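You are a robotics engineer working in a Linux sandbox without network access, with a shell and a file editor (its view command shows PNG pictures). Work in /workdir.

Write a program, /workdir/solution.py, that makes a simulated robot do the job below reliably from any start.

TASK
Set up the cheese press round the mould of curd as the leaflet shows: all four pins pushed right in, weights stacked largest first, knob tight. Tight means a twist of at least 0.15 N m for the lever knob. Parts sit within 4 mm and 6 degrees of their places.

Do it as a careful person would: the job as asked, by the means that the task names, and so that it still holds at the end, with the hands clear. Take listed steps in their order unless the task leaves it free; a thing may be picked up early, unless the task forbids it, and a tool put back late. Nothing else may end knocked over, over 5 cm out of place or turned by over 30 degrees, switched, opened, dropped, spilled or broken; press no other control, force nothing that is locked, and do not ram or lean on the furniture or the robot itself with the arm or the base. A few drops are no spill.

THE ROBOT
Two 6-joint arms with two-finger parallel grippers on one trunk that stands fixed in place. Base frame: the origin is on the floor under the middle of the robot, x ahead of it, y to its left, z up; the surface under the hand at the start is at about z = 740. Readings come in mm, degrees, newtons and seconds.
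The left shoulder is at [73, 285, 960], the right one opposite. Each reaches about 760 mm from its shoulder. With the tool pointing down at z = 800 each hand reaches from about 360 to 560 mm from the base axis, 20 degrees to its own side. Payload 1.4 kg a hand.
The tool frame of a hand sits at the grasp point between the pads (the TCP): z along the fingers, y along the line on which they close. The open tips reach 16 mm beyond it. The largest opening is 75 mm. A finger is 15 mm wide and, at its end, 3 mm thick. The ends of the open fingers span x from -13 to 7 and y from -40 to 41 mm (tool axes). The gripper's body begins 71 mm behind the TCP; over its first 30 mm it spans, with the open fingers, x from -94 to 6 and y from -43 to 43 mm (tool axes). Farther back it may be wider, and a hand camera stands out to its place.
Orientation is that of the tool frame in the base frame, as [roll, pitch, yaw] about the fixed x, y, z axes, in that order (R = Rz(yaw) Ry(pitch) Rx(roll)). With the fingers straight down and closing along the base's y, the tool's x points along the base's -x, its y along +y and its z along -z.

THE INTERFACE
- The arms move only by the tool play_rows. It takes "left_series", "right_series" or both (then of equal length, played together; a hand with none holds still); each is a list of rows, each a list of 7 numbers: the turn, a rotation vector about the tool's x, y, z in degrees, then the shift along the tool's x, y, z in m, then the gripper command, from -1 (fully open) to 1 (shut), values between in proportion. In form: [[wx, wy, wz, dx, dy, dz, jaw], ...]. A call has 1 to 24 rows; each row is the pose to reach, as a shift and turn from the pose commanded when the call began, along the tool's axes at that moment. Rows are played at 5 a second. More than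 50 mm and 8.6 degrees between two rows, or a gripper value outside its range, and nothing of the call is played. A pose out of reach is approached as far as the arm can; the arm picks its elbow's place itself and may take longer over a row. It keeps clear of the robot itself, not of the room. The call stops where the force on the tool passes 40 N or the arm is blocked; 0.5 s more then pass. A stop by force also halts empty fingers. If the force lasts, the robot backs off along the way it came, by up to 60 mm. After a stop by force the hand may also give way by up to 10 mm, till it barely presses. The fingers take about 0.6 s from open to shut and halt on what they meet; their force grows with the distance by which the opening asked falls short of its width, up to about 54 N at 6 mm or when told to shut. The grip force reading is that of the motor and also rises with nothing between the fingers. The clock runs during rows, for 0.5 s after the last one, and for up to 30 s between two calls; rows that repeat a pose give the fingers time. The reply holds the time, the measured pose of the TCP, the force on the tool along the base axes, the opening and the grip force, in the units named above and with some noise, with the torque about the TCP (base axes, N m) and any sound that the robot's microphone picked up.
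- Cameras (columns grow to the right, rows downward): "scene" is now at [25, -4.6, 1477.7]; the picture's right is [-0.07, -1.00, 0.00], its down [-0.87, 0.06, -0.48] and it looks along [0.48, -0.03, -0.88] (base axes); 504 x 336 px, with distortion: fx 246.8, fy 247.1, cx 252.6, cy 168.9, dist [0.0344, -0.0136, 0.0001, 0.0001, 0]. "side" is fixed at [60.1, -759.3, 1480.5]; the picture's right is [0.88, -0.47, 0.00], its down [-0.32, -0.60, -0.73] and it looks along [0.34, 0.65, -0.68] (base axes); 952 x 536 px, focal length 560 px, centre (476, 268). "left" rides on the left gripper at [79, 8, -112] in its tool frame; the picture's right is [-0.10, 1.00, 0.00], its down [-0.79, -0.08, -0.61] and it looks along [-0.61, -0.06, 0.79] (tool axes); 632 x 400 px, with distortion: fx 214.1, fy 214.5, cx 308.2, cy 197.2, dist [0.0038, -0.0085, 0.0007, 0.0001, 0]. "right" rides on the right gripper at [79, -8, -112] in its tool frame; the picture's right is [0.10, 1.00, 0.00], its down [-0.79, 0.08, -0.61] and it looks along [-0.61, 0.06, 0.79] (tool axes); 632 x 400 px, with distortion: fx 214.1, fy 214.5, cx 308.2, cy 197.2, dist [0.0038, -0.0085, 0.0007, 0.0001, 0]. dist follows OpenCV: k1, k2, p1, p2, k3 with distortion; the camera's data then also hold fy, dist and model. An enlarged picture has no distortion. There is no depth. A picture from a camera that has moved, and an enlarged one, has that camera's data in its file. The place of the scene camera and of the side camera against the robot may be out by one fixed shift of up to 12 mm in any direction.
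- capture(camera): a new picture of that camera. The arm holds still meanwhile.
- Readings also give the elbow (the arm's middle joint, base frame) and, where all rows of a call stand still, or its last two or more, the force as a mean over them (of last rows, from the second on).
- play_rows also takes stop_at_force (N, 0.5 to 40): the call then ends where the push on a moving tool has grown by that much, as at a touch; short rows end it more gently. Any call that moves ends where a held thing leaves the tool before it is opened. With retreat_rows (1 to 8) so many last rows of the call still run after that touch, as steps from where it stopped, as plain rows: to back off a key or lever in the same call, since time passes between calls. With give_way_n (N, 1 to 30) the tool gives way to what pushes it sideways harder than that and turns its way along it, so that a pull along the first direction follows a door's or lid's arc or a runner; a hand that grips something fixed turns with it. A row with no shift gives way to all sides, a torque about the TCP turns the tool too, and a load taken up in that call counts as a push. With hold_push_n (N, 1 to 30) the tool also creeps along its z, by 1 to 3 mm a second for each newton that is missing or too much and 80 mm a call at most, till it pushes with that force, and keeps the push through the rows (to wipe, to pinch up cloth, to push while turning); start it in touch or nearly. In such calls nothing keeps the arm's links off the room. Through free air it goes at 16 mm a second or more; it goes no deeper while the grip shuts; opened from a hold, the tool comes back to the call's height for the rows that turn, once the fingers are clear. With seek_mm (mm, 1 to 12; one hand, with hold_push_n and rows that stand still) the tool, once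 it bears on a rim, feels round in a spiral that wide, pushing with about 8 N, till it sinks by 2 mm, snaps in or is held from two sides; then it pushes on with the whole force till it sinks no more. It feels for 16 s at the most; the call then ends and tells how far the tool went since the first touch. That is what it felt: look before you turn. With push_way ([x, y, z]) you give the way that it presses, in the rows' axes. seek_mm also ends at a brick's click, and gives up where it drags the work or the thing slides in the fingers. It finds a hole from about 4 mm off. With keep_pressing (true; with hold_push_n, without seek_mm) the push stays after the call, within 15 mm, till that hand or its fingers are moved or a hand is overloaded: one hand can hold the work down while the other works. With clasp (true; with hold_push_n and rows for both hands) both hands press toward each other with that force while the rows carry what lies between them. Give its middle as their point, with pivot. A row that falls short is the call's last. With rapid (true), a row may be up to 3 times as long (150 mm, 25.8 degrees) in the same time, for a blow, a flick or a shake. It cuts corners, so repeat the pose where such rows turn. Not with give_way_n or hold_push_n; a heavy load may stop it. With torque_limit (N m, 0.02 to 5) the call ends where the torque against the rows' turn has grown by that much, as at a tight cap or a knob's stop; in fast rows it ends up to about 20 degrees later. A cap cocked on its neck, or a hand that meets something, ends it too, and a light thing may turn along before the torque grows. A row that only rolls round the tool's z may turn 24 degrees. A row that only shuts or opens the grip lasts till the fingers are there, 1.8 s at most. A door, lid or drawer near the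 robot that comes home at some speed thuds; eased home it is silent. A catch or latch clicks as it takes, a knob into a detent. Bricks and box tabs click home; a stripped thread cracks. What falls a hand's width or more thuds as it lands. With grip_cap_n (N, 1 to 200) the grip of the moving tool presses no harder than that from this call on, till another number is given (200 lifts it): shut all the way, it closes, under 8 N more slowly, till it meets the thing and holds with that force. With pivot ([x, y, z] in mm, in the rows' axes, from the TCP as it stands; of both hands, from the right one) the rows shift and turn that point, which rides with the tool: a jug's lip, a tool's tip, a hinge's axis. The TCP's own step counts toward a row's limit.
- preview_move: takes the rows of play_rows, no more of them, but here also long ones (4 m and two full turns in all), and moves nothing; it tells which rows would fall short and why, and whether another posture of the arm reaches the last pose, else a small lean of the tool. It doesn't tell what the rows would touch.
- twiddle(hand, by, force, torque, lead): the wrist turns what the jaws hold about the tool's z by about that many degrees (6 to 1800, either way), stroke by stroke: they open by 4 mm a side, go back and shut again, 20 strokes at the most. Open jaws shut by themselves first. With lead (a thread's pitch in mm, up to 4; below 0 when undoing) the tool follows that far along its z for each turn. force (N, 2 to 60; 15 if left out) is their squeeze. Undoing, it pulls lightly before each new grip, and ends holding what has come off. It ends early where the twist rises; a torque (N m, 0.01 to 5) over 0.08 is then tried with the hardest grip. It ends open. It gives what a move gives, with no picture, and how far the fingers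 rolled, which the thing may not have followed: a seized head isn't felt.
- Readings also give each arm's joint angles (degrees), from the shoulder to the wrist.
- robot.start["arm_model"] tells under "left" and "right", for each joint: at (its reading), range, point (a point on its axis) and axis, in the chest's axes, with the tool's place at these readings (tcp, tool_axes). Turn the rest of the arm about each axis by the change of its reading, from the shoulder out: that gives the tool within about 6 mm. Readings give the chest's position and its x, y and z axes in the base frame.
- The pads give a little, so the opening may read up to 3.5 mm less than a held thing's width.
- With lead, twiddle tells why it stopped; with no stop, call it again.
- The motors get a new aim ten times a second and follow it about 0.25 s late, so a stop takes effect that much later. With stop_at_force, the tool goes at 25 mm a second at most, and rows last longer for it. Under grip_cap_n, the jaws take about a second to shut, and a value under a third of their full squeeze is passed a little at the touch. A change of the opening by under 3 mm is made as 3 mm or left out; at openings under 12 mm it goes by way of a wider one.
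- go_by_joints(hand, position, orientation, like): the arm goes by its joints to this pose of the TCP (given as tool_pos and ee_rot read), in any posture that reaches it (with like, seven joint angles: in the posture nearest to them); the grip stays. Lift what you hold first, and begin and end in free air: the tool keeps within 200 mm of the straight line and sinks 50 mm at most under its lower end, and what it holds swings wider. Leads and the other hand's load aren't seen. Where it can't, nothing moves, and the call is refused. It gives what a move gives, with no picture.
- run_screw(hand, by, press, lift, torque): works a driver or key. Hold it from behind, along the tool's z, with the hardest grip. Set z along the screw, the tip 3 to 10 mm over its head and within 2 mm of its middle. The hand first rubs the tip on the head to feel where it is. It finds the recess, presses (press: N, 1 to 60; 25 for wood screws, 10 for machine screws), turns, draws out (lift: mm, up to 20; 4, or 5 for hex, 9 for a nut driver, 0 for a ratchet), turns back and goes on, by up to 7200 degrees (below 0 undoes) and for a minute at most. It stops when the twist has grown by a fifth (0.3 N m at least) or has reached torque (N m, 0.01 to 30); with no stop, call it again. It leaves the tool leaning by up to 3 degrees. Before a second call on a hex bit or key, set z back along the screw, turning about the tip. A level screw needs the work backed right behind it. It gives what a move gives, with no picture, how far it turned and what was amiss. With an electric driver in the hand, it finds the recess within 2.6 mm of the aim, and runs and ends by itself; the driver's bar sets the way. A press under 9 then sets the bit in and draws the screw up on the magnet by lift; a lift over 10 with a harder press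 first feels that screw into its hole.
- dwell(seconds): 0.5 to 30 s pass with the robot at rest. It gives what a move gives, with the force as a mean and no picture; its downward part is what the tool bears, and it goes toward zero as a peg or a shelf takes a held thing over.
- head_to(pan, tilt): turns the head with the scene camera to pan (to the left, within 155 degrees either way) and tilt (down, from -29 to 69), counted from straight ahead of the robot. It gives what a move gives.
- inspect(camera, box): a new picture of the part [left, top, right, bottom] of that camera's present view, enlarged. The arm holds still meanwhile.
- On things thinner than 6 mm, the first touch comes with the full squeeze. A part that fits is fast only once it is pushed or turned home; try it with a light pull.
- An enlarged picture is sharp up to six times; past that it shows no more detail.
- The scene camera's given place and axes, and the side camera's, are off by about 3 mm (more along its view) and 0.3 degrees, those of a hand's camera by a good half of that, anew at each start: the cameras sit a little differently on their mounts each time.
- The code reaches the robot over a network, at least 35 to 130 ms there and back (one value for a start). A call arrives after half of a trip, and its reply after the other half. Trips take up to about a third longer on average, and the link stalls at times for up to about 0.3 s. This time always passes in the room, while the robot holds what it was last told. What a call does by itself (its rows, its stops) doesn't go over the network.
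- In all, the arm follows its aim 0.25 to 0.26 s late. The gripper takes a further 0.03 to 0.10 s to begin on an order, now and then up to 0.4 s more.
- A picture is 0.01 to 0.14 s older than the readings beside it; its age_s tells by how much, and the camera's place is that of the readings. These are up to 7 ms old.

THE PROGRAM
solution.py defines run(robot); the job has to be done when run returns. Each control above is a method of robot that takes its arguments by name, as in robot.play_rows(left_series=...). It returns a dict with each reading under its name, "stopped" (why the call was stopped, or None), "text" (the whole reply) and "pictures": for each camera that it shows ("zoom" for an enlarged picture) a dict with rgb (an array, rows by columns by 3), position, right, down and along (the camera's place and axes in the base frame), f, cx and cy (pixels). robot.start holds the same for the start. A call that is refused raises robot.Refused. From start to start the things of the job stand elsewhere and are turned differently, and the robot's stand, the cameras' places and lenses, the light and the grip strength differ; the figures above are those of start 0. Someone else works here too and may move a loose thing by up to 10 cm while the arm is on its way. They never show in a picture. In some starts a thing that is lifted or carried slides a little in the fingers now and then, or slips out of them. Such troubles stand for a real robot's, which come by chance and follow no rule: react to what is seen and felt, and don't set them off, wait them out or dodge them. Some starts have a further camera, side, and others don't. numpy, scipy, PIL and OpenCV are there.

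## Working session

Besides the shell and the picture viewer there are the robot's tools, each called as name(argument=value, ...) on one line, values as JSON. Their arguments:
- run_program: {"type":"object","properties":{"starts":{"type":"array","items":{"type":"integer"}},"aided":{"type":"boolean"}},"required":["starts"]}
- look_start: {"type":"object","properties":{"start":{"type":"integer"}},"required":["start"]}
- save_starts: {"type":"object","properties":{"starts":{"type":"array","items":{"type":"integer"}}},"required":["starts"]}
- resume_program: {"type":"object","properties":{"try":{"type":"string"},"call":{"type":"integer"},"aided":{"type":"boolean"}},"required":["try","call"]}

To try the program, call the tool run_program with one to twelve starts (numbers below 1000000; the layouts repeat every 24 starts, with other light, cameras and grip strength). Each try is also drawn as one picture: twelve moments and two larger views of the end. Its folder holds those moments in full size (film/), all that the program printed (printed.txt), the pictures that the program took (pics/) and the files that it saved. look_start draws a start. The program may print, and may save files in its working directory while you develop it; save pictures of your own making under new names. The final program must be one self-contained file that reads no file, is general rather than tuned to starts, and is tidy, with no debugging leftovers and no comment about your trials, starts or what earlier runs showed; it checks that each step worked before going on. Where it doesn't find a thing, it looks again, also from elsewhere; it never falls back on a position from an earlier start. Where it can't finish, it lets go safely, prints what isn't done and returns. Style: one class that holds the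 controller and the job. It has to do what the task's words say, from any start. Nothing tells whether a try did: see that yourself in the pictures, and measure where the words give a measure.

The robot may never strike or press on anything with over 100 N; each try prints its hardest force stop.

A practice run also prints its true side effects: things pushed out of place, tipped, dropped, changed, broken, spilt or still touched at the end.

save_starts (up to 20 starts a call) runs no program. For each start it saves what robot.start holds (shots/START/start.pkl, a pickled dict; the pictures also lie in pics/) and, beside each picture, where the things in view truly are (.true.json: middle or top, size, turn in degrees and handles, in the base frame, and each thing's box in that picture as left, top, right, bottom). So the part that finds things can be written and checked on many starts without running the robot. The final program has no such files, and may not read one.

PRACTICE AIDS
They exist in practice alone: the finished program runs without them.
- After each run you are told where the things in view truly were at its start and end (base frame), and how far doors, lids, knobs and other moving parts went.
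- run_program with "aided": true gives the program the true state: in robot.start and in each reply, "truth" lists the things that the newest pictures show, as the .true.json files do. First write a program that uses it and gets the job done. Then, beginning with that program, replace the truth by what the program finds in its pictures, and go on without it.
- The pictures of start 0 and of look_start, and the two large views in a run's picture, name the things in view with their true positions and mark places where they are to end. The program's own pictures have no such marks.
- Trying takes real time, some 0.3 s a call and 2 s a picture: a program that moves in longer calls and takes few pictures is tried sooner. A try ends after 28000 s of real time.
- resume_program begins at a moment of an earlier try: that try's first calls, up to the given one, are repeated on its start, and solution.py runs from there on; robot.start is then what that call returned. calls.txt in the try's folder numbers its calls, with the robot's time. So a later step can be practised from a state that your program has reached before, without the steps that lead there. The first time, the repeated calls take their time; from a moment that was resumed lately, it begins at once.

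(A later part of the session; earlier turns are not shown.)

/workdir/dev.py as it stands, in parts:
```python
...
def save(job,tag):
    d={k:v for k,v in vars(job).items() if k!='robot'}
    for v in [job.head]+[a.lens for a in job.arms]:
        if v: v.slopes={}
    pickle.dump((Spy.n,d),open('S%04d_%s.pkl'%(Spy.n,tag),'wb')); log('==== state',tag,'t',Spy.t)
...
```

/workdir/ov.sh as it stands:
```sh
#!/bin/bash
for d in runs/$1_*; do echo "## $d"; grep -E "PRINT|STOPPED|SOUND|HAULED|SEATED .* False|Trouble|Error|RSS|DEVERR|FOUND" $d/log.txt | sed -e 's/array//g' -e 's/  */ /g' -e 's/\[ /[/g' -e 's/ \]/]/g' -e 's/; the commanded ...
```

run_program(starts=[144,145,146,147,148,149,150,151,152,153,154,164], aided=true)

```text
start 144: the program ran to its end; ended at 1273 s after 628 calls; force stops 0; side effects: none; picture: runs/048_start144/film.png
truly, at the start (base frame, mm): press frame middle [471.0, -17.0, 850.0], turned -89.0 degrees; whey pan middle [515.0, 292.0, 750.0], turned -121.0 degrees; cheese mould middle [308.0, 165.0, 775.0], turned 63.0 degrees; follower disc middle [348.0, 341.0, 761.0], turned 83.0 degrees; guide bar middle [337.0, -82.0, 749.0], turned -93.0 degrees; plunger rod middle [274.0, 372.0, 777.0], turned -44.0 degrees; press lever middle [236.0, -82.0, 781.0], turned -100.0 degrees; steel pin middle [282.0, -327.0, 749.0], turned -88.0 degrees; steel pin middle [283.0, -369.0, 749.0], turned -88.0 degrees; steel pin middle [285.0, -410.0, 749.0], turned -88.0 degrees; steel pin middle [286.0, -452.0, 749.0], turned -88.0 degrees; black weight middle [399.0, -307.0, 746.0], turned -76.0 degrees; red weight middle [552.0, -390.0, 746.0], turned -73.0 degrees; green weight middle [562.0, -303.0, 746.0], turned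 -122.0 degrees; yellow weight middle [394.0, -385.0, 746.0], turned -98.0 degrees; lever knob middle [381.0, -446.0, 754.0], turned -92.0 degrees
truly, at the end (base frame, mm): press frame middle [428.0, -44.0, 850.0], turned -70.0 degrees; whey pan middle [419.0, -16.0, 780.0], turned -179.0 degrees; cheese mould middle [420.0, -14.0, 809.0], turned 65.0 degrees; follower disc middle [420.0, -13.0, 835.0], turned 100.0 degrees; guide bar middle [418.0, -15.0, 884.0], turned 110.0 degrees; plunger rod middle [419.0, -14.0, 883.0], turned -172.0 degrees; press lever middle [421.0, -23.0, 961.0], turned -70.0 degrees; steel pin middle [385.0, 62.0, 897.0], turned -70.0 degrees; steel pin middle [445.0, -97.0, 897.0], turned -69.0 degrees; steel pin middle [394.0, 67.0, 930.0], turned -70.0 degrees; steel pin middle [453.0, -94.0, 946.0], turned -69.0 degrees; black weight middle [470.0, -156.0, 944.0], turned 4.0 degrees; red weight middle [470.0, -157.0, 956.0], turned -38.0 degrees; green weight middle [470.0, -157.0, 968.0], turned -101.0 degrees; yellow weight middle [470.0, -157.0, 980.0], turned -47.0 degrees; lever knob middle [470.0, -157.0, 1000.0], turned -101.0 degrees

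start 145: the program ran to its end; ended at 1344 s after 633 calls; force stops 0; side effects: none; picture: runs/048_start145/film.png
truly, at the start (base frame, mm): press frame middle [493.0, -56.0, 850.0], turned 86.0 degrees; whey pan middle [483.0, 217.0, 750.0], turned 10.0 degrees; cheese mould middle [333.0, 168.0, 775.0], turned -112.0 degrees; follower disc middle [319.0, 375.0, 761.0], turned -13.0 degrees; guide bar middle [338.0, -52.0, 749.0], turned -88.0 degrees; plunger rod middle [237.0, 245.0, 777.0], turned 42.0 degrees; press lever middle [235.0, 44.0, 781.0], turned 89.0 degrees; steel pin middle [308.0, -216.0, 749.0], turned -117.0 degrees; steel pin middle [289.0, -253.0, 749.0], turned -117.0 degrees; steel pin middle [270.0, -289.0, 749.0], turned -117.0 degrees; steel pin middle [251.0, -327.0, 749.0], turned -117.0 degrees; black weight middle [419.0, -297.0, 746.0], turned -173.0 degrees; red weight middle [694.0, -384.0, 746.0], turned -97.0 degrees; green weight middle [529.0, -312.0, 746.0], turned -35.0 degrees; yellow weight middle [459.0, -416.0, 746.0], turned -107.0 degrees; lever knob middle [542.0, -440.0, 754.0], turned -27.0 degrees
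truly, at the end (base frame, mm): press frame middle [483.0, -62.0, 850.0], turned -159.0 degrees; whey pan middle [511.0, -49.0, 780.0], turned 45.0 degrees; cheese mould middle [511.0, -48.0, 809.0], turned -123.0 degrees; follower disc middle [512.0, -49.0, 835.0], turned -17.0 degrees; guide bar middle [511.0, -50.0, 884.0], turned -159.0 degrees; plunger rod middle [512.0, -50.0, 883.0], turned -10.0 degrees; press lever middle [503.0, -54.0, 961.0], turned -159.0 degrees; steel pin middle [433.0, -87.0, 946.0], turned -159.0 degrees; steel pin middle [592.0, -25.0, 930.0], turned -159.0 degrees; steel pin middle [431.0, -77.0, 897.0], turned -159.0 degrees; steel pin middle [589.0, -15.0, 897.0], turned -159.0 degrees; black weight middle [372.0, -106.0, 944.0], turned -107.0 degrees; red weight middle [372.0, -106.0, 956.0], turned -76.0 degrees; green weight middle [372.0, -105.0, 968.0], turned -14.0 degrees; yellow weight middle [372.0, -106.0, 980.0], turned -25.0 degrees; lever knob middle [371.0, -106.0, 1000.0], turned -16.0 degrees

start 146: the program ran to its end; ended at 1537 s after 751 calls; force stops 0; side effects: none; picture: runs/048_start146/film.png
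truly, at the start (base frame, mm): press frame middle [556.0, -8.0, 850.0], turned -102.0 degrees; whey pan middle [342.0, 382.0, 750.0], turned 170.0 degrees; cheese mould middle [391.0, 150.0, 775.0], turned 93.0 degrees; follower disc middle [541.0, 296.0, 761.0], turned 158.0 degrees; guide bar middle [389.0, -38.0, 749.0], turned -94.0 degrees; plunger rod middle [385.0, 269.0, 777.0], turned 77.0 degrees; press lever middle [294.0, -63.0, 781.0], turned -83.0 degrees; steel pin middle [321.0, -317.0, 749.0], turned -101.0 degrees; steel pin middle [312.0, -358.0, 749.0], turned -101.0 degrees; steel pin middle [305.0, -398.0, 749.0], turned -101.0 degrees; steel pin middle [297.0, -439.0, 749.0], turned -101.0 degrees; black weight middle [442.0, -324.0, 746.0], turned -74.0 degrees; red weight middle [518.0, -361.0, 746.0], turned -86.0 degrees; green weight middle [549.0, -256.0, 746.0], turned -118.0 degrees; yellow weight middle [466.0, -432.0, 746.0], turned -124.0 degrees; lever knob middle [588.0, -592.0, 754.0], turned -17.0 degrees
truly, at the end (base frame, mm): press frame middle [469.0, -75.0, 850.0], turned -112.0 degrees; whey pan middle [481.0, -47.0, 780.0], turned 26.0 degrees; cheese mould middle [482.0, -46.0, 809.0], turned 52.0 degrees; follower disc middle [483.0, -47.0, 835.0], turned -171.0 degrees; guide bar middle [481.0, -48.0, 884.0], turned -112.0 degrees; plunger rod middle [482.0, -47.0, 883.0], turned 7.0 degrees; press lever middle [477.0, -56.0, 961.0], turned -112.0 degrees; steel pin middle [453.0, -129.0, 946.0], turned -111.0 degrees; steel pin middle [517.0, 29.0, 930.0], turned -112.0 degrees; steel pin middle [445.0, -125.0, 897.0], turned -112.0 degrees; steel pin middle [508.0, 32.0, 897.0], turned -112.0 degrees; black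 weight middle [424.0, -187.0, 944.0], turned -22.0 degrees; red weight middle [424.0, -187.0, 956.0], turned -65.0 degrees; green weight middle [424.0, -187.0, 968.0], turned -97.0 degrees; yellow weight middle [424.0, -187.0, 980.0], turned -103.0 degrees; lever knob middle [423.0, -187.0, 1000.0], turned -40.0 degrees

start 147: the program ran to its end; ended at 1266 s after 611 calls; force stops 0; side effects: none; picture: runs/048_start147/film.png
truly, at the start (base frame, mm): press frame middle [547.0, -60.0, 850.0], turned -82.0 degrees; whey pan middle [596.0, 197.0, 750.0], turned -107.0 degrees; cheese mould middle [378.0, 184.0, 775.0], turned -175.0 degrees; follower disc middle [389.0, 434.0, 761.0], turned -111.0 degrees; guide bar middle [369.0, -55.0, 749.0], turned -107.0 degrees; plunger rod middle [509.0, 329.0, 777.0], turned 95.0 degrees; press lever middle [277.0, -75.0, 781.0], turned -92.0 degrees; steel pin middle [311.0, -341.0, 749.0], turned -79.0 degrees; steel pin middle [319.0, -382.0, 749.0], turned -79.0 degrees; steel pin middle [326.0, -422.0, 749.0], turned -79.0 degrees; steel pin middle [334.0, -463.0, 749.0], turned -79.0 degrees; black weight middle [465.0, -286.0, 746.0], turned 109.0 degrees; red weight middle [551.0, -454.0, 746.0], turned 131.0 degrees; green weight middle [587.0, -309.0, 746.0], turned -94.0 degrees; yellow weight middle [529.0, -371.0, 746.0], turned -105.0 degrees; lever knob middle [426.0, -511.0, 754.0], turned 42.0 degrees
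truly, at the end (base frame, mm): press frame middle [504.0, -121.0, 850.0], turned -119.0 degrees; whey pan middle [519.0, -92.0, 780.0], turned -151.0 degrees; cheese mould middle [520.0, -92.0, 809.0], turned 129.0 degrees; follower disc middle [521.0, -93.0, 835.0], turned 177.0 degrees; guide bar middle [519.0, -94.0, 884.0], turned -119.0 degrees; plunger rod middle [520.0, -94.0, 883.0], turned 35.0 degrees; press lever middle [514.0, -102.0, 961.0], turned -119.0 degrees; steel pin middle [555.0, -19.0, 897.0], turned -119.0 degrees; steel pin middle [473.0, -167.0, 897.0], turned -119.0 degrees; steel pin middle [564.0, -22.0, 930.0], turned -118.0 degrees; steel pin middle [482.0, -171.0, 946.0], turned -119.0 degrees; black weight middle [446.0, -226.0, 944.0], turned 151.0 degrees; red weight middle [446.0, -226.0, 956.0], turned 161.0 degrees; green weight middle [446.0, -227.0, 968.0], turned -79.0 degrees; yellow weight middle [446.0, -227.0, 980.0], turned -75.0 degrees; lever knob middle [445.0, -226.0, 1000.0], turned 17.0 degrees

start 148: the program ran to its end; ended at 725 s after 378 calls; force stops 0; side effects: cheese pin rest tipped; picture: runs/048_start148/film.png
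truly, at the start (base frame, mm): press frame middle [540.0, -98.0, 850.0], turned -89.0 degrees; whey pan middle [540.0, 158.0, 750.0], turned -62.0 degrees; cheese mould middle [386.0, 228.0, 775.0], turned -121.0 degrees; follower disc middle [616.0, 310.0, 761.0], turned 24.0 degrees; guide bar middle [396.0, -35.0, 749.0], turned -91.0 degrees; plunger rod middle [378.0, 363.0, 777.0], turned 77.0 degrees; press lever middle [310.0, -56.0, 781.0], turned -90.0 degrees; steel pin middle [372.0, -307.0, 749.0], turned -90.0 degrees; steel pin middle [372.0, -349.0, 749.0], turned -90.0 degrees; steel pin middle [372.0, -389.0, 749.0], turned -90.0 degrees; steel pin middle [372.0, -431.0, 749.0], turned -90.0 degrees; black weight middle [463.0, -360.0, 746.0], turned -84.0 degrees; red weight middle [673.0, -430.0, 746.0], turned -151.0 degrees; green weight middle [566.0, -417.0, 746.0], turned -95.0 degrees; yellow weight middle [541.0, -491.0, 746.0], turned -92.0 degrees; lever knob middle [663.0, -503.0, 754.0], turned -129.0 degrees
truly, at the end (base frame, mm): press frame middle [495.0, -115.0, 850.0], turned -119.0 degrees; whey pan middle [510.0, -91.0, 780.0], turned -139.0 degrees; cheese mould middle [511.0, -91.0, 809.0], turned 136.0 degrees; follower disc middle [511.0, -91.0, 835.0], turned -6.0 degrees; guide bar middle [510.0, -90.0, 884.0], turned -119.0 degrees; plunger rod middle [510.0, -91.0, 883.0], turned -14.0 degrees; press lever middle [506.0, -96.0, 961.0], turned -119.0 degrees; steel pin middle [304.0, -163.0, 746.0], turned -156.0 degrees; steel pin middle [291.0, -218.0, 746.0], turned -161.0 degrees; steel pin middle [463.0, -161.0, 897.0], turned -120.0 degrees; steel pin middle [543.0, -11.0, 897.0], turned -119.0 degrees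; black weight middle [463.0, -360.0, 746.0], turned -84.0 degrees; red weight middle [673.0, -430.0, 746.0], turned -151.0 degrees; green weight middle [566.0, -417.0, 746.0], turned -95.0 degrees; yellow weight middle [541.0, -491.0, 746.0], turned -92.0 degrees; lever knob middle [663.0, -503.0, 754.0], turned -129.0 degrees

start 149: the program ran to its end; ended at 1235 s after 599 calls; force stops 0; side effects: none; picture: runs/048_start149/film.png
truly, at the start (base frame, mm): press frame middle [510.0, -20.0, 850.0], turned -90.0 degrees; whey pan middle [544.0, 220.0, 750.0], turned -1.0 degrees; cheese mould middle [355.0, 270.0, 775.0], turned -67.0 degrees; follower disc middle [523.0, 423.0, 761.0], turned 15.0 degrees; guide bar middle [359.0, -41.0, 749.0], turned -87.0 degrees; plunger rod middle [438.0, 360.0, 777.0], turned -101.0 degrees; press lever middle [286.0, -68.0, 781.0], turned -93.0 degrees; steel pin middle [373.0, -235.0, 749.0], turned -96.0 degrees; steel pin middle [369.0, -277.0, 749.0], turned -96.0 degrees; steel pin middle [365.0, -317.0, 749.0], turned -96.0 degrees; steel pin middle [361.0, -359.0, 749.0], turned -96.0 degrees; black weight middle [552.0, -231.0, 746.0], turned -87.0 degrees; red weight middle [732.0, -263.0, 746.0], turned -146.0 degrees; green weight middle [707.0, -178.0, 746.0], turned 32.0 degrees; yellow weight middle [471.0, -261.0, 746.0], turned -174.0 degrees; lever knob middle [574.0, -431.0, 754.0], turned 31.0 degrees
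truly, at the end (base frame, mm): press frame middle [449.0, -17.0, 850.0], turned -110.0 degrees; whey pan middle [460.0, 12.0, 780.0], turned -68.0 degrees; cheese mould middle [461.0, 13.0, 809.0], turned 151.0 degrees; follower disc middle [462.0, 12.0, 835.0], turned -20.0 degrees; guide bar middle [460.0, 12.0, 884.0], turned -110.0 degrees; plunger rod middle [461.0, 12.0, 883.0], turned -166.0 degrees; press lever middle [456.0, 3.0, 961.0], turned -110.0 degrees; steel pin middle [436.0, -70.0, 946.0], turned -110.0 degrees; steel pin middle [494.0, 90.0, 930.0], turned -110.0 degrees; steel pin middle [427.0, -66.0, 897.0], turned -110.0 degrees; steel pin middle [484.0, 92.0, 897.0], turned -110.0 degrees; black weight middle [408.0, -129.0, 944.0], turned -78.0 degrees; red weight middle [407.0, -130.0, 956.0], turned -107.0 degrees; green weight middle [407.0, -130.0, 968.0], turned 56.0 degrees; yellow weight middle [407.0, -130.0, 980.0], turned -135.0 degrees; lever knob middle [407.0, -130.0, 1000.0], turned 16.0 degrees

start 150: the program ran to its end; ended at 1384 s after 635 calls; force stops 0; side effects: none; picture: runs/048_start150/film.png
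truly, at the start (base frame, mm): press frame middle [533.0, -59.0, 850.0], turned 79.0 degrees; whey pan middle [648.0, 238.0, 750.0], turned -179.0 degrees; cheese mould middle [448.0, 181.0, 775.0], turned 81.0 degrees; follower disc middle [576.0, 372.0, 761.0], turned 48.0 degrees; guide bar middle [360.0, -140.0, 749.0], turned -84.0 degrees; plunger rod middle [348.0, 338.0, 777.0], turned -155.0 degrees; press lever middle [279.0, -77.0, 781.0], turned -89.0 degrees; steel pin middle [354.0, -309.0, 749.0], turned -95.0 degrees; steel pin middle [350.0, -351.0, 749.0], turned -95.0 degrees; steel pin middle [346.0, -392.0, 749.0], turned -95.0 degrees; steel pin middle [343.0, -434.0, 749.0], turned -95.0 degrees; black weight middle [441.0, -317.0, 746.0], turned -18.0 degrees; red weight middle [627.0, -372.0, 746.0], turned -27.0 degrees; green weight middle [554.0, -316.0, 746.0], turned -5.0 degrees; yellow weight middle [511.0, -442.0, 746.0], turned -66.0 degrees; lever knob middle [526.0, -652.0, 754.0], turned 110.0 degrees
truly, at the end (base frame, mm): press frame middle [491.0, -103.0, 850.0], turned -153.0 degrees; whey pan middle [519.0, -90.0, 780.0], turned 165.0 degrees; cheese mould middle [521.0, -90.0, 809.0], turned 90.0 degrees; follower disc middle [521.0, -90.0, 835.0], turned -15.0 degrees; guide bar middle [519.0, -90.0, 884.0], turned -153.0 degrees; plunger rod middle [520.0, -90.0, 883.0], turned 111.0 degrees; press lever middle [511.0, -93.0, 961.0], turned -153.0 degrees; steel pin middle [446.0, -132.0, 946.0], turned -153.0 degrees; steel pin middle [597.0, -56.0, 930.0], turned -153.0 degrees; steel pin middle [440.0, -124.0, 897.0], turned -154.0 degrees; steel pin middle [593.0, -47.0, 897.0], turned -154.0 degrees; black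 weight middle [384.0, -157.0, 944.0], turned -22.0 degrees; red weight middle [384.0, -157.0, 956.0], turned 0.0 degrees; green weight middle [384.0, -157.0, 968.0], turned 21.0 degrees; yellow weight middle [384.0, -157.0, 980.0], turned -41.0 degrees; lever knob middle [384.0, -157.0, 1000.0], turned 96.0 degrees

start 151: the program ran to its end; ended at 1316 s after 631 calls; force stops 0; side effects: none; picture: runs/048_start151/film.png
truly, at the start (base frame, mm): press frame middle [484.0, 235.0, 850.0], turned -90.0 degrees; whey pan middle [618.0, 490.0, 750.0], turned -6.0 degrees; cheese mould middle [358.0, 507.0, 775.0], turned 5.0 degrees; follower disc middle [445.0, 633.0, 761.0], turned -11.0 degrees; guide bar middle [353.0, 221.0, 749.0], turned -88.0 degrees; plunger rod middle [371.0, 423.0, 777.0], turned -168.0 degrees; press lever middle [236.0, 273.0, 781.0], turned -93.0 degrees; steel pin middle [295.0, -2.0, 749.0], turned -82.0 degrees; steel pin middle [301.0, -44.0, 749.0], turned -82.0 degrees; steel pin middle [307.0, -84.0, 749.0], turned -82.0 degrees; steel pin middle [313.0, -126.0, 749.0], turned -82.0 degrees; black weight middle [395.0, 27.0, 746.0], turned -86.0 degrees; red weight middle [551.0, -142.0, 746.0], turned 95.0 degrees; green weight middle [501.0, 29.0, 746.0], turned 57.0 degrees; yellow weight middle [466.0, -140.0, 746.0], turned -107.0 degrees; lever knob middle [573.0, -216.0, 754.0], turned 82.0 degrees
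truly, at the end (base frame, mm): press frame middle [445.0, 305.0, 850.0], turned -120.0 degrees; whey pan middle [462.0, 331.0, 780.0], turned -21.0 degrees; cheese mould middle [461.0, 332.0, 809.0], turned 34.0 degrees; follower disc middle [462.0, 332.0, 835.0], turned -86.0 degrees; guide bar middle [461.0, 331.0, 884.0], turned 60.0 degrees; plunger rod middle [462.0, 331.0, 883.0], turned 132.0 degrees; press lever middle [456.0, 323.0, 961.0], turned -120.0 degrees; steel pin middle [498.0, 407.0, 897.0], turned -120.0 degrees; steel pin middle [414.0, 259.0, 897.0], turned -119.0 degrees; steel pin middle [508.0, 402.0, 930.0], turned -119.0 degrees; steel pin middle [424.0, 254.0, 946.0], turned -120.0 degrees; black weight middle [386.0, 201.0, 944.0], turned -71.0 degrees; red weight middle [386.0, 201.0, 956.0], turned 124.0 degrees; green weight middle [386.0, 201.0, 968.0], turned 71.0 degrees; yellow weight middle [386.0, 201.0, 980.0], turned -76.0 degrees; lever knob middle [386.0, 200.0, 1000.0], turned 59.0 degrees

start 152: the program ran to its end; ended at 1363 s after 650 calls; force stops 0; side effects: none; picture: runs/048_start152/film.png
truly, at the start (base frame, mm): press frame middle [510.0, 180.0, 850.0], turned -90.0 degrees; whey pan middle [656.0, 453.0, 750.0], turned -22.0 degrees; cheese mould middle [476.0, 517.0, 775.0], turned -92.0 degrees; follower disc middle [346.0, 614.0, 761.0], turned -38.0 degrees; guide bar middle [369.0, 254.0, 749.0], turned -86.0 degrees; plunger rod middle [470.0, 406.0, 777.0], turned -125.0 degrees; press lever middle [291.0, 281.0, 781.0], turned -87.0 degrees; steel pin middle [298.0, -29.0, 749.0], turned -89.0 degrees; steel pin middle [299.0, -71.0, 749.0], turned -89.0 degrees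; steel pin middle [299.0, -111.0, 749.0], turned -89.0 degrees; steel pin middle [300.0, -153.0, 749.0], turned -89.0 degrees; black weight middle [442.0, -70.0, 746.0], turned -93.0 degrees; red weight middle [652.0, -201.0, 746.0], turned -33.0 degrees; green weight middle [584.0, -37.0, 746.0], turned 105.0 degrees; yellow weight middle [547.0, -106.0, 746.0], turned -158.0 degrees; lever knob middle [562.0, -233.0, 754.0], turned -59.0 degrees
truly, at the end (base frame, mm): press frame middle [433.0, 182.0, 850.0], turned -80.0 degrees; whey pan middle [430.0, 212.0, 780.0], turned -59.0 degrees; cheese mould middle [430.0, 213.0, 809.0], turned -173.0 degrees; follower disc middle [429.0, 214.0, 835.0], turned -74.0 degrees; guide bar middle [428.0, 212.0, 884.0], turned -80.0 degrees; plunger rod middle [429.0, 213.0, 883.0], turned -161.0 degrees; press lever middle [430.0, 203.0, 961.0], turned -81.0 degrees; steel pin middle [410.0, 295.0, 897.0], turned -80.0 degrees; steel pin middle [439.0, 126.0, 897.0], turned -80.0 degrees; steel pin middle [420.0, 296.0, 930.0], turned -80.0 degrees; steel pin middle [448.0, 129.0, 946.0], turned -80.0 degrees; black weight middle [452.0, 63.0, 944.0], turned -84.0 degrees; red weight middle [452.0, 64.0, 956.0], turned -9.0 degrees; green weight middle [452.0, 64.0, 968.0], turned 114.0 degrees; yellow weight middle [451.0, 63.0, 980.0], turned -148.0 degrees; lever knob middle [452.0, 63.0, 1000.0], turned -94.0 degrees

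start 153: the program ran to its end; ended at 1267 s after 602 calls; force stops 0; side effects: none; picture: runs/048_start153/film.png
truly, at the start (base frame, mm): press frame middle [492.0, -40.0, 850.0], turned -96.0 degrees; whey pan middle [521.0, 284.0, 750.0], turned -11.0 degrees; cheese mould middle [301.0, 206.0, 775.0], turned -103.0 degrees; follower disc middle [479.0, 436.0, 761.0], turned 97.0 degrees; guide bar middle [350.0, -26.0, 749.0], turned -95.0 degrees; plunger rod middle [220.0, 319.0, 777.0], turned -75.0 degrees; press lever middle [251.0, -40.0, 781.0], turned -91.0 degrees; steel pin middle [254.0, -321.0, 749.0], turned -89.0 degrees; steel pin middle [255.0, -363.0, 749.0], turned -89.0 degrees; steel pin middle [255.0, -404.0, 749.0], turned -89.0 degrees; steel pin middle [256.0, -446.0, 749.0], turned -89.0 degrees; black weight middle [439.0, -261.0, 746.0], turned -178.0 degrees; red weight middle [521.0, -379.0, 746.0], turned 10.0 degrees; green weight middle [543.0, -299.0, 746.0], turned 7.0 degrees; yellow weight middle [391.0, -440.0, 746.0], turned -82.0 degrees; lever knob middle [594.0, -510.0, 754.0], turned 92.0 degrees
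truly, at the end (base frame, mm): press frame middle [448.0, -18.0, 850.0], turned -110.0 degrees; whey pan middle [460.0, 10.0, 780.0], turned -91.0 degrees; cheese mould middle [460.0, 11.0, 809.0], turned -155.0 degrees; follower disc middle [460.0, 12.0, 835.0], turned 61.0 degrees; guide bar middle [458.0, 11.0, 884.0], turned -110.0 degrees; plunger rod middle [459.0, 11.0, 883.0], turned -172.0 degrees; press lever middle [456.0, 2.0, 961.0], turned -110.0 degrees; steel pin middle [483.0, 91.0, 897.0], turned -110.0 degrees; steel pin middle [424.0, -69.0, 897.0], turned -109.0 degrees; steel pin middle [493.0, 88.0, 930.0], turned -110.0 degrees; steel pin middle [434.0, -72.0, 946.0], turned -110.0 degrees; black weight middle [406.0, -130.0, 944.0], turned 176.0 degrees; red weight middle [406.0, -130.0, 956.0], turned 19.0 degrees; green weight middle [406.0, -130.0, 968.0], turned 16.0 degrees; yellow weight middle [406.0, -131.0, 980.0], turned -74.0 degrees; lever knob middle [406.0, -131.0, 1000.0], turned 95.0 degrees

start 154: the program ran to its end; ended at 1348 s after 629 calls; force stops 0; side effects: none; picture: runs/048_start154/film.png
truly, at the start (base frame, mm): press frame middle [446.0, 223.0, 850.0], turned -90.0 degrees; whey pan middle [547.0, 474.0, 750.0], turned 170.0 degrees; cheese mould middle [360.0, 508.0, 775.0], turned -120.0 degrees; follower disc middle [373.0, 722.0, 761.0], turned -26.0 degrees; guide bar middle [325.0, 260.0, 749.0], turned -90.0 degrees; plunger rod middle [601.0, 669.0, 777.0], turned 107.0 degrees; press lever middle [242.0, 280.0, 781.0], turned -83.0 degrees; steel pin middle [310.0, 42.0, 749.0], turned -86.0 degrees; steel pin middle [313.0, 0.0, 749.0], turned -86.0 degrees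; steel pin middle [316.0, -41.0, 749.0], turned -86.0 degrees; steel pin middle [319.0, -83.0, 749.0], turned -86.0 degrees; black weight middle [439.0, -30.0, 746.0], turned -74.0 degrees; red weight middle [593.0, -45.0, 746.0], turned -88.0 degrees; green weight middle [588.0, 52.0, 746.0], turned 97.0 degrees; yellow weight middle [447.0, -133.0, 746.0], turned 166.0 degrees; lever knob middle [606.0, -204.0, 754.0], turned -97.0 degrees
truly, at the end (base frame, mm): press frame middle [417.0, 210.0, 850.0], turned -61.0 degrees; whey pan middle [404.0, 237.0, 780.0], turned 63.0 degrees; cheese mould middle [404.0, 237.0, 809.0], turned 137.0 degrees; follower disc middle [404.0, 238.0, 835.0], turned -53.0 degrees; guide bar middle [403.0, 237.0, 884.0], turned -61.0 degrees; plunger rod middle [403.0, 238.0, 883.0], turned 76.0 degrees; press lever middle [407.0, 229.0, 961.0], turned -60.0 degrees; steel pin middle [356.0, 308.0, 897.0], turned -60.0 degrees; steel pin middle [439.0, 160.0, 897.0], turned -61.0 degrees; steel pin middle [365.0, 314.0, 930.0], turned -60.0 degrees; steel pin middle [449.0, 166.0, 946.0], turned -61.0 degrees; black weight middle [477.0, 106.0, 944.0], turned -59.0 degrees; red weight middle [477.0, 106.0, 956.0], turned -103.0 degrees; green weight middle [477.0, 106.0, 968.0], turned 111.0 degrees; yellow weight middle [477.0, 106.0, 980.0], turned -179.0 degrees; lever knob middle [477.0, 106.0, 1000.0], turned -128.0 degrees

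start 164: the program ran to its end; ended at 1502 s after 742 calls; force stops 0; side effects: none; picture: runs/048_start164/film.png
truly, at the start (base frame, mm): press frame middle [510.0, 180.0, 850.0], turned -90.0 degrees; whey pan middle [707.0, 479.0, 750.0], turned -174.0 degrees; cheese mould middle [395.0, 493.0, 775.0], turned 151.0 degrees; follower disc middle [568.0, 623.0, 761.0], turned -23.0 degrees; guide bar middle [369.0, 256.0, 749.0], turned -80.0 degrees; plunger rod middle [646.0, 346.0, 777.0], turned -76.0 degrees; press lever middle [292.0, 283.0, 781.0], turned -90.0 degrees; steel pin middle [355.0, -20.0, 749.0], turned -86.0 degrees; steel pin middle [357.0, -62.0, 749.0], turned -86.0 degrees; steel pin middle [360.0, -102.0, 749.0], turned -86.0 degrees; steel pin middle [363.0, -144.0, 749.0], turned -86.0 degrees; black weight middle [463.0, -35.0, 746.0], turned -100.0 degrees; red weight middle [623.0, -56.0, 746.0], turned -47.0 degrees; green weight middle [539.0, -43.0, 746.0], turned -82.0 degrees; yellow weight middle [446.0, -126.0, 746.0], turned -66.0 degrees; lever knob middle [423.0, -209.0, 754.0], turned -71.0 degrees
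truly, at the end (base frame, mm): press frame middle [479.0, 333.0, 850.0], turned -120.0 degrees; whey pan middle [493.0, 360.0, 780.0], turned 160.0 degrees; cheese mould middle [494.0, 360.0, 809.0], turned 163.0 degrees; follower disc middle [495.0, 360.0, 835.0], turned -82.0 degrees; guide bar middle [494.0, 359.0, 884.0], turned 60.0 degrees; plunger rod middle [495.0, 359.0, 883.0], turned -136.0 degrees; press lever middle [489.0, 351.0, 961.0], turned -120.0 degrees; steel pin middle [531.0, 434.0, 897.0], turned -120.0 degrees; steel pin middle [446.0, 287.0, 897.0], turned -120.0 degrees; steel pin middle [541.0, 429.0, 930.0], turned -120.0 degrees; steel pin middle [456.0, 282.0, 946.0], turned -120.0 degrees; black weight middle [417.0, 230.0, 944.0], turned -41.0 degrees; red weight middle [418.0, 228.0, 956.0], turned -16.0 degrees; green weight middle [418.0, 228.0, 968.0], turned -65.0 degrees; yellow weight middle [418.0, 228.0, 980.0], turned -33.0 degrees; lever knob middle [418.0, 229.0, 1000.0], turned -94.0 degrees
```

```bash
cd /workdir; W=220 ./ov.sh 048
```

```text
## runs/048_start144
[36 194] HAULED [428.9 -46.1] -69.51808295151936 wanted [430. -45.] -69.99999999999999
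[344 1077] PRINT RELOOK ['717/0.41', '713/0.42', '699/0.41', '700/0.41']
[447 1386] PRINT Mishap: the yellow is not where it was. @persist/mount/take/grip/doubt
[457 1405] FOUND yellow [483.7 -361.2 740.] [0. 0. 1.] TRUE [([484.0, -356.0, 746.0], 0)]
[628 2250] PRINT The cheese press is set up. 
[628 2250] RSS 331 cpu 93 t 1272.9
## runs/048_start145
[40 229] HAULED [481.6 -53.] -158.77574485116844 wanted [475. -45.] -158.4192586225987
[633 2188] PRINT The cheese press is set up. 
[633 2188] RSS 388 cpu 105 t 1343.7
## runs/048_start146
[32 189] STOPPED stopped in row 12 (left hand): the arm was blocked
[36 199] HAULED [517. -50.2] -112.08560188776762 wanted [490. -75.] -119.99999999999997
[45 231] STOPPED stopped in row 12 (left hand): the arm was blocked
[49 241] HAULED [466. -80.] -111.92605010625205 wanted [475. -75.] -110.00000000000001
[56 258] PRINT Mishap: the pan is not where it was. @persist/mount/take/grip/doubt
[66 275] FOUND pan [401. 376.7 740.] [0. 0. 1.] TRUE [([403.0, 380.0, 750.0], 0)]
[121 443] STOPPED stopped in row 5 (left hand): the held thing left the tool
[121 443] PRINT Mishap: the follower slipped out of the fingers. @persist/mount/take/back_off/slide/drive/note/note
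[131 464] FOUND follower [544.2 288.9 740.] [0. 0. 1.] TRUE [([547.0, 295.0, 761.0], 0)]
[141 494] STOPPED stopped in row 5 (left hand): the held thing left the tool
[141 494] PRINT Mishap: the follower slipped out of the fingers. @persist/mount/insert/travel/drive/note/note
[151 514] FOUND follower [535.6 260.2 740.] [0. 0. 1.] TRUE [([538.0, 266.0, 761.0], 0)]
[158 535] STOPPED stopped in row 8 (left hand): the held thing left the tool
[158 535] PRINT Mishap: the follower slipped out of the fingers. @persist/mount/take/back_off/slide/drive/note/note
[168 556] FOUND follower [536. 256.1 740.] [0. 0. 1.] TRUE [([538.0, 262.0, 761.0], 0)]
[274 849] PRINT Mishap: the pin is not where it was. @persist/mount/take/grip/doubt
[284 865] FOUND pin0 [347.5 50.1 746.6] [0.1 -0. 1.] TRUE [([323.0, -318.0, 749.0], 90), ([318.0, -360.0, 749.0], 90), ([313.0, -401.0, 749.0], 90), ([350.0, 53.0, 746.0], 86)]
[730 2530] STOPPED stopped in row 12 (right hand): the held thing left the tool
[751 2580] PRINT The cheese press is set up. 
[751 2580] RSS 358 cpu 117 t 1536.6
## runs/048_start147
[38 201] HAULED [504.5 -118.4] -119.0987948647098 wanted [505. -120.] -119.99999999999997
[356 1105] STOPPED stopped in row 7 (right hand): the held thing left the tool
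[356 1105] PRINT Mishap: the black slipped out of the fingers. @persist/mount/take/back_off/slide/drive/note/note
[366 1123] FOUND black [370.6 -631.5 740.] [0. 0. 1.] TRUE [([371.0, -633.0, 746.0], 0)]
[447 1377] STOPPED stopped in row 6 (right hand): the held thing left the tool
[447 1377] PRINT Mishap: the yellow slipped out of the fingers. @persist/mount/take/back_off/slide/drive/note/note
[457 1393] FOUND yellow [533.5 -369. 740.] [0. 0. 1.] TRUE [([534.0, -371.0, 746.0], 0)]
[611 2194] PRINT The cheese press is set up. 
[611 2194] RSS 281 cpu 91 t 1266.2
## runs/048_start148
[14 104] PRINT Mishap: the bar is not where it was. @persist/place_frame/<genexpr>/move_aside/take/grip/doubt
[24 142] FOUND bar [372.8 31.5 740.] [0. 0. 1.] TRUE [([378.0, 34.0, 749.0], 0)]
[36 192] HAULED [489.4 -119.6] -119.44676803996644 wanted [490. -120.] -119.99999999999999
[314 1051] PRINT Mishap: the pin did not come between the pads. @persist/mount/take/grip
[326 1086] PRINT Mishap: the pin did not come between the pads. @persist/mount/take/grip
[340 1120] PRINT Mishap: the pin did not come between the pads. @persist/mount/take/grip
[342 1124] PRINT Mishap: no hand can take the pin to its place. @persist/mount/carry_plan/doubt
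[354 1147] FOUND pin2 [283. -220.2 746.6] [0. -0.1 1.] TRUE [([304.0, -163.0, 746.0], 86), ([291.0, -218.0, 746.0], 86), ([463.0, -161.0, 897.0], 91), ([543.0, -11.0, 897.0], 91)]
[354 1148] PRINT Mishap: no hand can take the pin to its place. @persist/mount/carry_plan/doubt
[362 1161] FOUND pin2 [283. -220.1 746.6] [0. -0.1 1.] TRUE [([304.0, -163.0, 746.0], 86), ([291.0, -218.0, 746.0], 86), ([463.0, -161.0, 897.0], 91), ([543.0, -11.0, 897.0], 91)]
[362 1161] PRINT Mishap: no hand can take the pin to its place. @persist/mount/carry_plan/doubt
[370 1174] FOUND pin2 [296. -165.2 746.6] [0. -0.1 1.] TRUE [([304.0, -163.0, 746.0], 86), ([291.0, -218.0, 746.0], 86), ([463.0, -161.0, 897.0], 91), ([543.0, -11.0, 897.0], 91)]
[370 1174] PRINT Mishap: no hand can take the pin to its place. @persist/mount/carry_plan/doubt
[378 1186] FOUND pin2 [286.1 -225.9 746.6] [-0. 0.1 1.] TRUE [([304.0, -163.0, 746.0], 86), ([291.0, -218.0, 746.0], 86), ([463.0, -161.0, 897.0], 91), ([543.0, -11.0, 897.0], 91)]
[378 1187] PRINT Mishap: no hand can take the pin to its place. @persist/mount/carry_plan/doubt
[378 1187] PRINT Not done: fitting the pin2, fitting the pin3, fitting the black, fitting the red, fitting the green, fitting the yellow, fitting the knob, tightening the knob. 
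[378 1187] RSS 318 cpu 78 t 722.5
## runs/048_start149
[39 213] HAULED [446.4 -16.] -109.99005548433541 wanted [445. -15.] -110.0
[599 2116] PRINT The cheese press is set up. 
[599 2116] RSS 283 cpu 88 t 1235.1
## runs/048_start150
[39 264] HAULED [494.5 -98.1] -166.4321467947793 wanted [490. -90.] -165.92866774335184
[49 301] STOPPED stopped in row 11 (left hand): the arm was blocked
[53 309] HAULED [485.7 -96.] -152.7585803942381 wanted [490. -90.] -119.99999999999997
[289 969] PRINT Mishap: the lever did not come between the pads. @persist/mount/take/grip
[635 2296] PRINT The cheese press is set up. 
[635 2296] RSS 321 cpu 104 t 1383.7
## runs/048_start151
[39 228] HAULED [447.3 302.7] -119.65685347399848 wanted [445. 300.] -119.99999999999999
[45 245] PRINT Mishap: the pan is not where it was. @persist/mount/take/grip/doubt
[55 265] FOUND pan [607.9 538.7 740.] [0. 0. 1.] TRUE [([606.0, 542.0, 750.0], 0)]
[631 2242] PRINT The cheese press is set up. 
[631 2242] RSS 319 cpu 100 t 1316.0
## runs/048_start152
[38 217] HAULED [429.7 177.6] -80.55894793901268 wanted [430. 180.] -80.0
[611 2223] STOPPED stopped in row 17 (left hand): the held thing left the tool
[650 2336] PRINT The cheese press is set up. 
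[650 2336] RSS 275 cpu 98 t 1362.8
## runs/048_start153
[40 200] HAULED [444.2 -13.8] -110.07032171904845 wanted [445. -15.] -110.00000000000001
[602 2170] PRINT The cheese press is set up. 
[602 2170] RSS 327 cpu 90 t 1267.4
## runs/048_start154
[37 205] HAULED [412.5 205.4] -60.41458078811071 wanted [415. 210.] -59.99999999999999
[629 2357] PRINT The cheese press is set up. 
[629 2357] RSS 331 cpu 93 t 1347.6
## runs/048_start164
[26 183] PRINT RELOOK ['167/0.11', '167/0.11', '289/0.05', '155/0.15']
[28 187] PRINT Mishap: the pan is not where it was. @persist/place_frame/<genexpr>/move_aside/take/grip/doubt
[37 205] FOUND pan [705.7 472.7 740.] [0. 0. 1.] TRUE [([707.0, 479.0, 750.0], 0)]
[41 227] PRINT Mishap: the pan is not where it was. @persist/place_frame/<genexpr>/move_aside/take/grip/doubt
[50 245] FOUND pan [705.9 472.8 740.] [0. 0. 1.] TRUE [([707.0, 479.0, 750.0], 0)]
[52 263] PRINT RELOOK ['277/0.12', '277/0.12', '221/0.90']
[54 269] PRINT RELOOK ['265/0.11', '265/0.11', '209/0.69']
[84 375] HAULED [477.8 328.2] -119.86214939522687 wanted [475. 330.] -119.99999999999999
[418 1279] PRINT Mishap: the red is not where it was. @persist/mount/take/grip/doubt
[429 1300] FOUND red [623.4 -62.6 740.] [0. 0. 1.] TRUE [([623.0, -56.0, 746.0], 0)]
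[447 1351] PRINT RELOOK ['1186/0.18', '1052/0.30', '1027/0.57']
[529 1665] PRINT Mishap: the knob is not where it was. @persist/mount/take/grip/doubt
[540 1686] FOUND knob [396.8 -267.6 740.] [0. 0. 1.] TRUE [([397.0, -259.0, 754.0], 0)]
[668 2320] STOPPED None ['left hand out of reach, approached as far as the arm can: row 4 (row 4: joint 4 at its end (1 is at the shoulder); short by 5.0 mm and 0.0 degrees)', "left joints allow a turn about the tool's z
[669 2321] PRINT Mishap: the left arm fell short. @persist/tighten/back_off/slide/drive/play/play
[701 2418] STOPPED None ['left hand out of reach, approached as far as the arm can: row 3 (row 3: joint 4 at its end (1 is at the shoulder); short by 7.0 mm and 0.0 degrees)', "left joints allow a turn about the tool's z
[702 2418] PRINT Mishap: the left arm fell short. @persist/tighten/back_off/slide/drive/play/play
[722 2513] STOPPED stopped in row 18 (left hand): the held thing left the tool
[733 2542] PRINT RELOOK ['1751/0.41', '1752/0.44', '1750/0.44', '1744/0.46']
[742 2568] PRINT The cheese press is set up. 
[742 2568] RSS 274 cpu 136 t 1501.9
```

```bash
cd /workdir; sed -n '/state pin2/,$p' runs/048_start148/log.txt | cut -c1-220 | head -40; grep "WORLD\|gripped pin" runs/048_start148/log.txt | cut -c1-400; ls runs/048_start148/L03*.jpg
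```

```text
[284 952] ==== state pin2 t 578.5
[285 956] travel right [ 332. -351.  815.] miss [ 2.2 -0.2  2.1] m 0.00
[286 958] look r hand [-0.6  1.5 -0.1] [ 0.7 -0.1 -0. ] focus [4.1 0.3 0. ] [ 0.   0.  -0.8] fram:387/0.70 pin2:74/0.30
[288 962] look r hand [0.5 1.  0.1] [ 0.2 -0.1  0.1] focus [ 8.1 -1.4  0. ] [ 0.   0.  -0.8] fram:302/0.79 pin2:81/0.39
[291 969] gripped pin2 right opening 15.8 width 16 cost 2.9 tilt 15 q [ -9.  25. 116.  27.   2.  -7.]
[293 974] look r hand [1.4 1.4 1.6] [ 0.5 -0.3 -0. ] held [9.4 0.3 1.9] [-0.1 -0.2 -0.5] fram:436/0.71 pin2:90/0.31
[294 981] travel right [ 288. -220.  794.] miss [-2.7  2.4  2.6] m 0.04
[295 983] look r hand [ 1.7  0.9 -0.7] [ 0.2 -0.3 -0.1] held [-0.3 -0.7  5.4] [0.2 0.3 0.6] fram:366/0.57 pin2:86/0.49
[303 1014] travel right [  60. -560.  980.] miss [-0.6 -1.9  0.1] m 0.00
[305 1022] travel left [ 282. -208.  815.] miss [1.9 3.3 2. ] m 0.00
[306 1024] look l hand [ 0.3  1.8 -3. ] [ 0.5 -0.1 -0.1] focus [-0.2 -2.4  0. ] [ -0.    0.  -11.2] fram:413/0.64 pin2:75/0.44
[308 1028] look l hand [ 1.9  0.8 -2.1] [ 0.  -0.1  0.1] focus [ 0.2 -3.2  0. ] [ 0.   0.  -0.1] fram:294/0.67 pin2:73/0.35
[314 1051] PRINT Mishap: the pin did not come between the pads. @persist/mount/take/grip
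[317 1057] travel left [ 288. -211.  815.] miss [-2.5 -1.   2.9] m 0.00
[318 1058] look l hand [ 2.   0.3 -5.5] [ 0.3 -0.3 -0.2] focus [ 1.8 -6.8  0. ] [-0.   0.  -2.6] fram:329/0.54 pin2:75/0.53
[320 1063] look l hand [-0.4  0.5  1.6] [-0.   0.   0.2] focus [ -0.2 -11.4   0. ] [ 0.  -0.   1.7] fram:256/0.66 pin2:70/0.52
[326 1086] PRINT Mishap: the pin did not come between the pads. @persist/mount/take/grip
[329 1091] travel left [ 290. -228.  814.] miss [-4.1 -2.7 -2.4] m 0.00
[330 1093] look l hand [ 1.3  0.5 -3.6] [ 0.3 -0.2 -0. ] focus [-4.8  0.8  0. ] [-0.  -0.  -6.3] fram:273/0.61 pin2:78/0.31
[332 1098] look l hand [-0.6  0.9  0.4] [ 0.2 -0.   0.2] focus [6.2 4.6 0. ] [-0.  -0.   7.8] fram:182/0.72 pin2:73/0.22
[334 1102] look l hand [-0.1 -0.1  0. ] [-0.  -0.1  0. ] focus [-1.4 -0.2  0. ] [-0.  -0.   8.4] fram:208/0.68 pin2:286/0.32
[340 1120] PRINT Mishap: the pin did not come between the pads. @persist/mount/take/grip
[342 1124] PRINT Mishap: no hand can take the pin to its place. @persist/mount/carry_plan/doubt
[344 1128] FIND pin2 [ 301.6 -258.5  746.6]
[346 1136] travel left [ 60. 560. 980.] miss [0.9 0.  2.2] m 0.00
[352 1143]   seat [12, 21, 19, 1, 16, 18, 16, -10, -16, -20]
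[352 1143]   searched pin 4 [(78, 282, -220, 746, 4), (66, 282, -220, 746, 4), (63, 285, -224, 746, 4)]
[353 1146]   searched pin 1 [(86, 283, -220, 746, 4), (77, 283, -220, 746, 4), (65, 296, -165, 746, 4)]
[354 1147]   searched pin 1 [(86, 283, -220, 746, 4), (79, 283, -220, 746, 4), (67, 295, -165, 746, 4)]
[354 1147] FOUND pin2 [ 283.  -220.2  746.6] [ 0.  -0.1  1. ] TRUE [([304.0, -163.0, 746.0], 86), ([291.0, -218.0, 746.0], 86), ([463.0, -161.0, 897.0], 91), ([543.0, -11.0, 897.0], 91)]
[354 1148] PRINT Mishap: no hand can take the pin to its place. @persist/mount/carry_plan/doubt
[354 1148] FIND pin2 [ 283.  -220.2  746.6]
[360 1155]   seat [8, 21, 18, 1, 15, 20, 21, 19, -15, -18]
[360 1156]   searched pin 4 [(77, 282, -220, 746, 4), (66, 282, -220, 746, 4), (64, 285, -224, 746, 4)]
[361 1159]   searched pin 1 [(83, 283, -220, 746, 4), (77, 283, -220, 746, 4), (69, 295, -165, 746, 4)]
[362 1160]   searched pin 1 [(85, 283, -220, 746, 4), (79, 283, -220, 746, 4), (66, 295, -165, 746, 4)]
[362 1161] FOUND pin2 [ 283.  -220.1  746.6] [ 0.  -0.1  1. ] TRUE [([304.0, -163.0, 746.0], 86), ([291.0, -218.0, 746.0], 86), ([463.0, -161.0, 897.0], 91), ([543.0, -11.0, 897.0], 91)]
[362 1161] PRINT Mishap: no hand can take the pin to its place. @persist/mount/carry_plan/doubt
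[362 1161] FIND pin2 [ 283.  -220.1  746.6]
[368 1169]   seat [14, 21, 18, 3, 13, 22, 19, -11, -15, -19]
[7 46] WORLD frame(535,-102,-90) lever(304,-60,-91) bar(390,-38,89) pan(534,153,-0) mould(381,224,-0) follower(611,306,-0) black(456,-364,-0) red(666,-434,-0) green(559,-421,-0) yellow(534,-495,-0) plunger(373,360,-0) knob(655,-506,-8) pin(366,-435,-0) pin(366,-394,-0) pin(366,-352,-0) pin(366,-311,-0) robot(39,0,0) leaflet(777,-65,2) rack(373,-373,-0)
[36 192] WORLD frame(489,-120,-119) lever(304,-60,-91) bar(373,32,-91) pan(534,152,0) mould(381,225,-0) follower(611,306,0) black(457,-363,-0) red(665,-434,-0) green(558,-420,0) yellow(534,-495,-0) plunger(373,360,-0) knob(656,-507,-8) pin(366,-436,-0) pin(366,-394,-0) pin(366,-351,0) pin(365,-310,-0) robot(39,0,0) leaflet(777,-65,2) rack(373,-373,-0)
[142 550] gripped pin0 right opening 14.5 width 16 cost 2.6 tilt 20 q [-25.  25. 118.  22.   7. -23.]
[160 605] gripped pin0 left opening 14.2 width 16 cost 1.2 tilt 30 q [-51.  34. 101.  19.  20. -47.]
[189 684] gripped pin1 right opening 14.2 width 16 cost 3.3 tilt 25 q [-19.  21. 128.  11.   7. -17.]
[291 969] gripped pin2 right opening 15.8 width 16 cost 2.9 tilt 15 q [ -9.  25. 116.  27.   2.  -7.]
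runs/048_start148/L0306.jpg
runs/048_start148/L0308.jpg
runs/048_start148/L0318.jpg
runs/048_start148/L0320.jpg
runs/048_start148/L0330.jpg
runs/048_start148/L0332.jpg
runs/048_start148/L0334.jpg
```

```bash
cd /workdir; python - <<'E'
from PIL import Image
import numpy as np
d='runs/048_start148/'
ims=[Image.open(d+'L%04d.jpg'%n).crop((180,60,780,500)) for n in (286,288,293,295,306,308)]
W=Image.new('RGB',(1800,880))
for k,i in enumerate(ims): W.paste(i,(k%3*600,k//3*440))
W.save('v/a.png')
E
```

```text
(no output)
```

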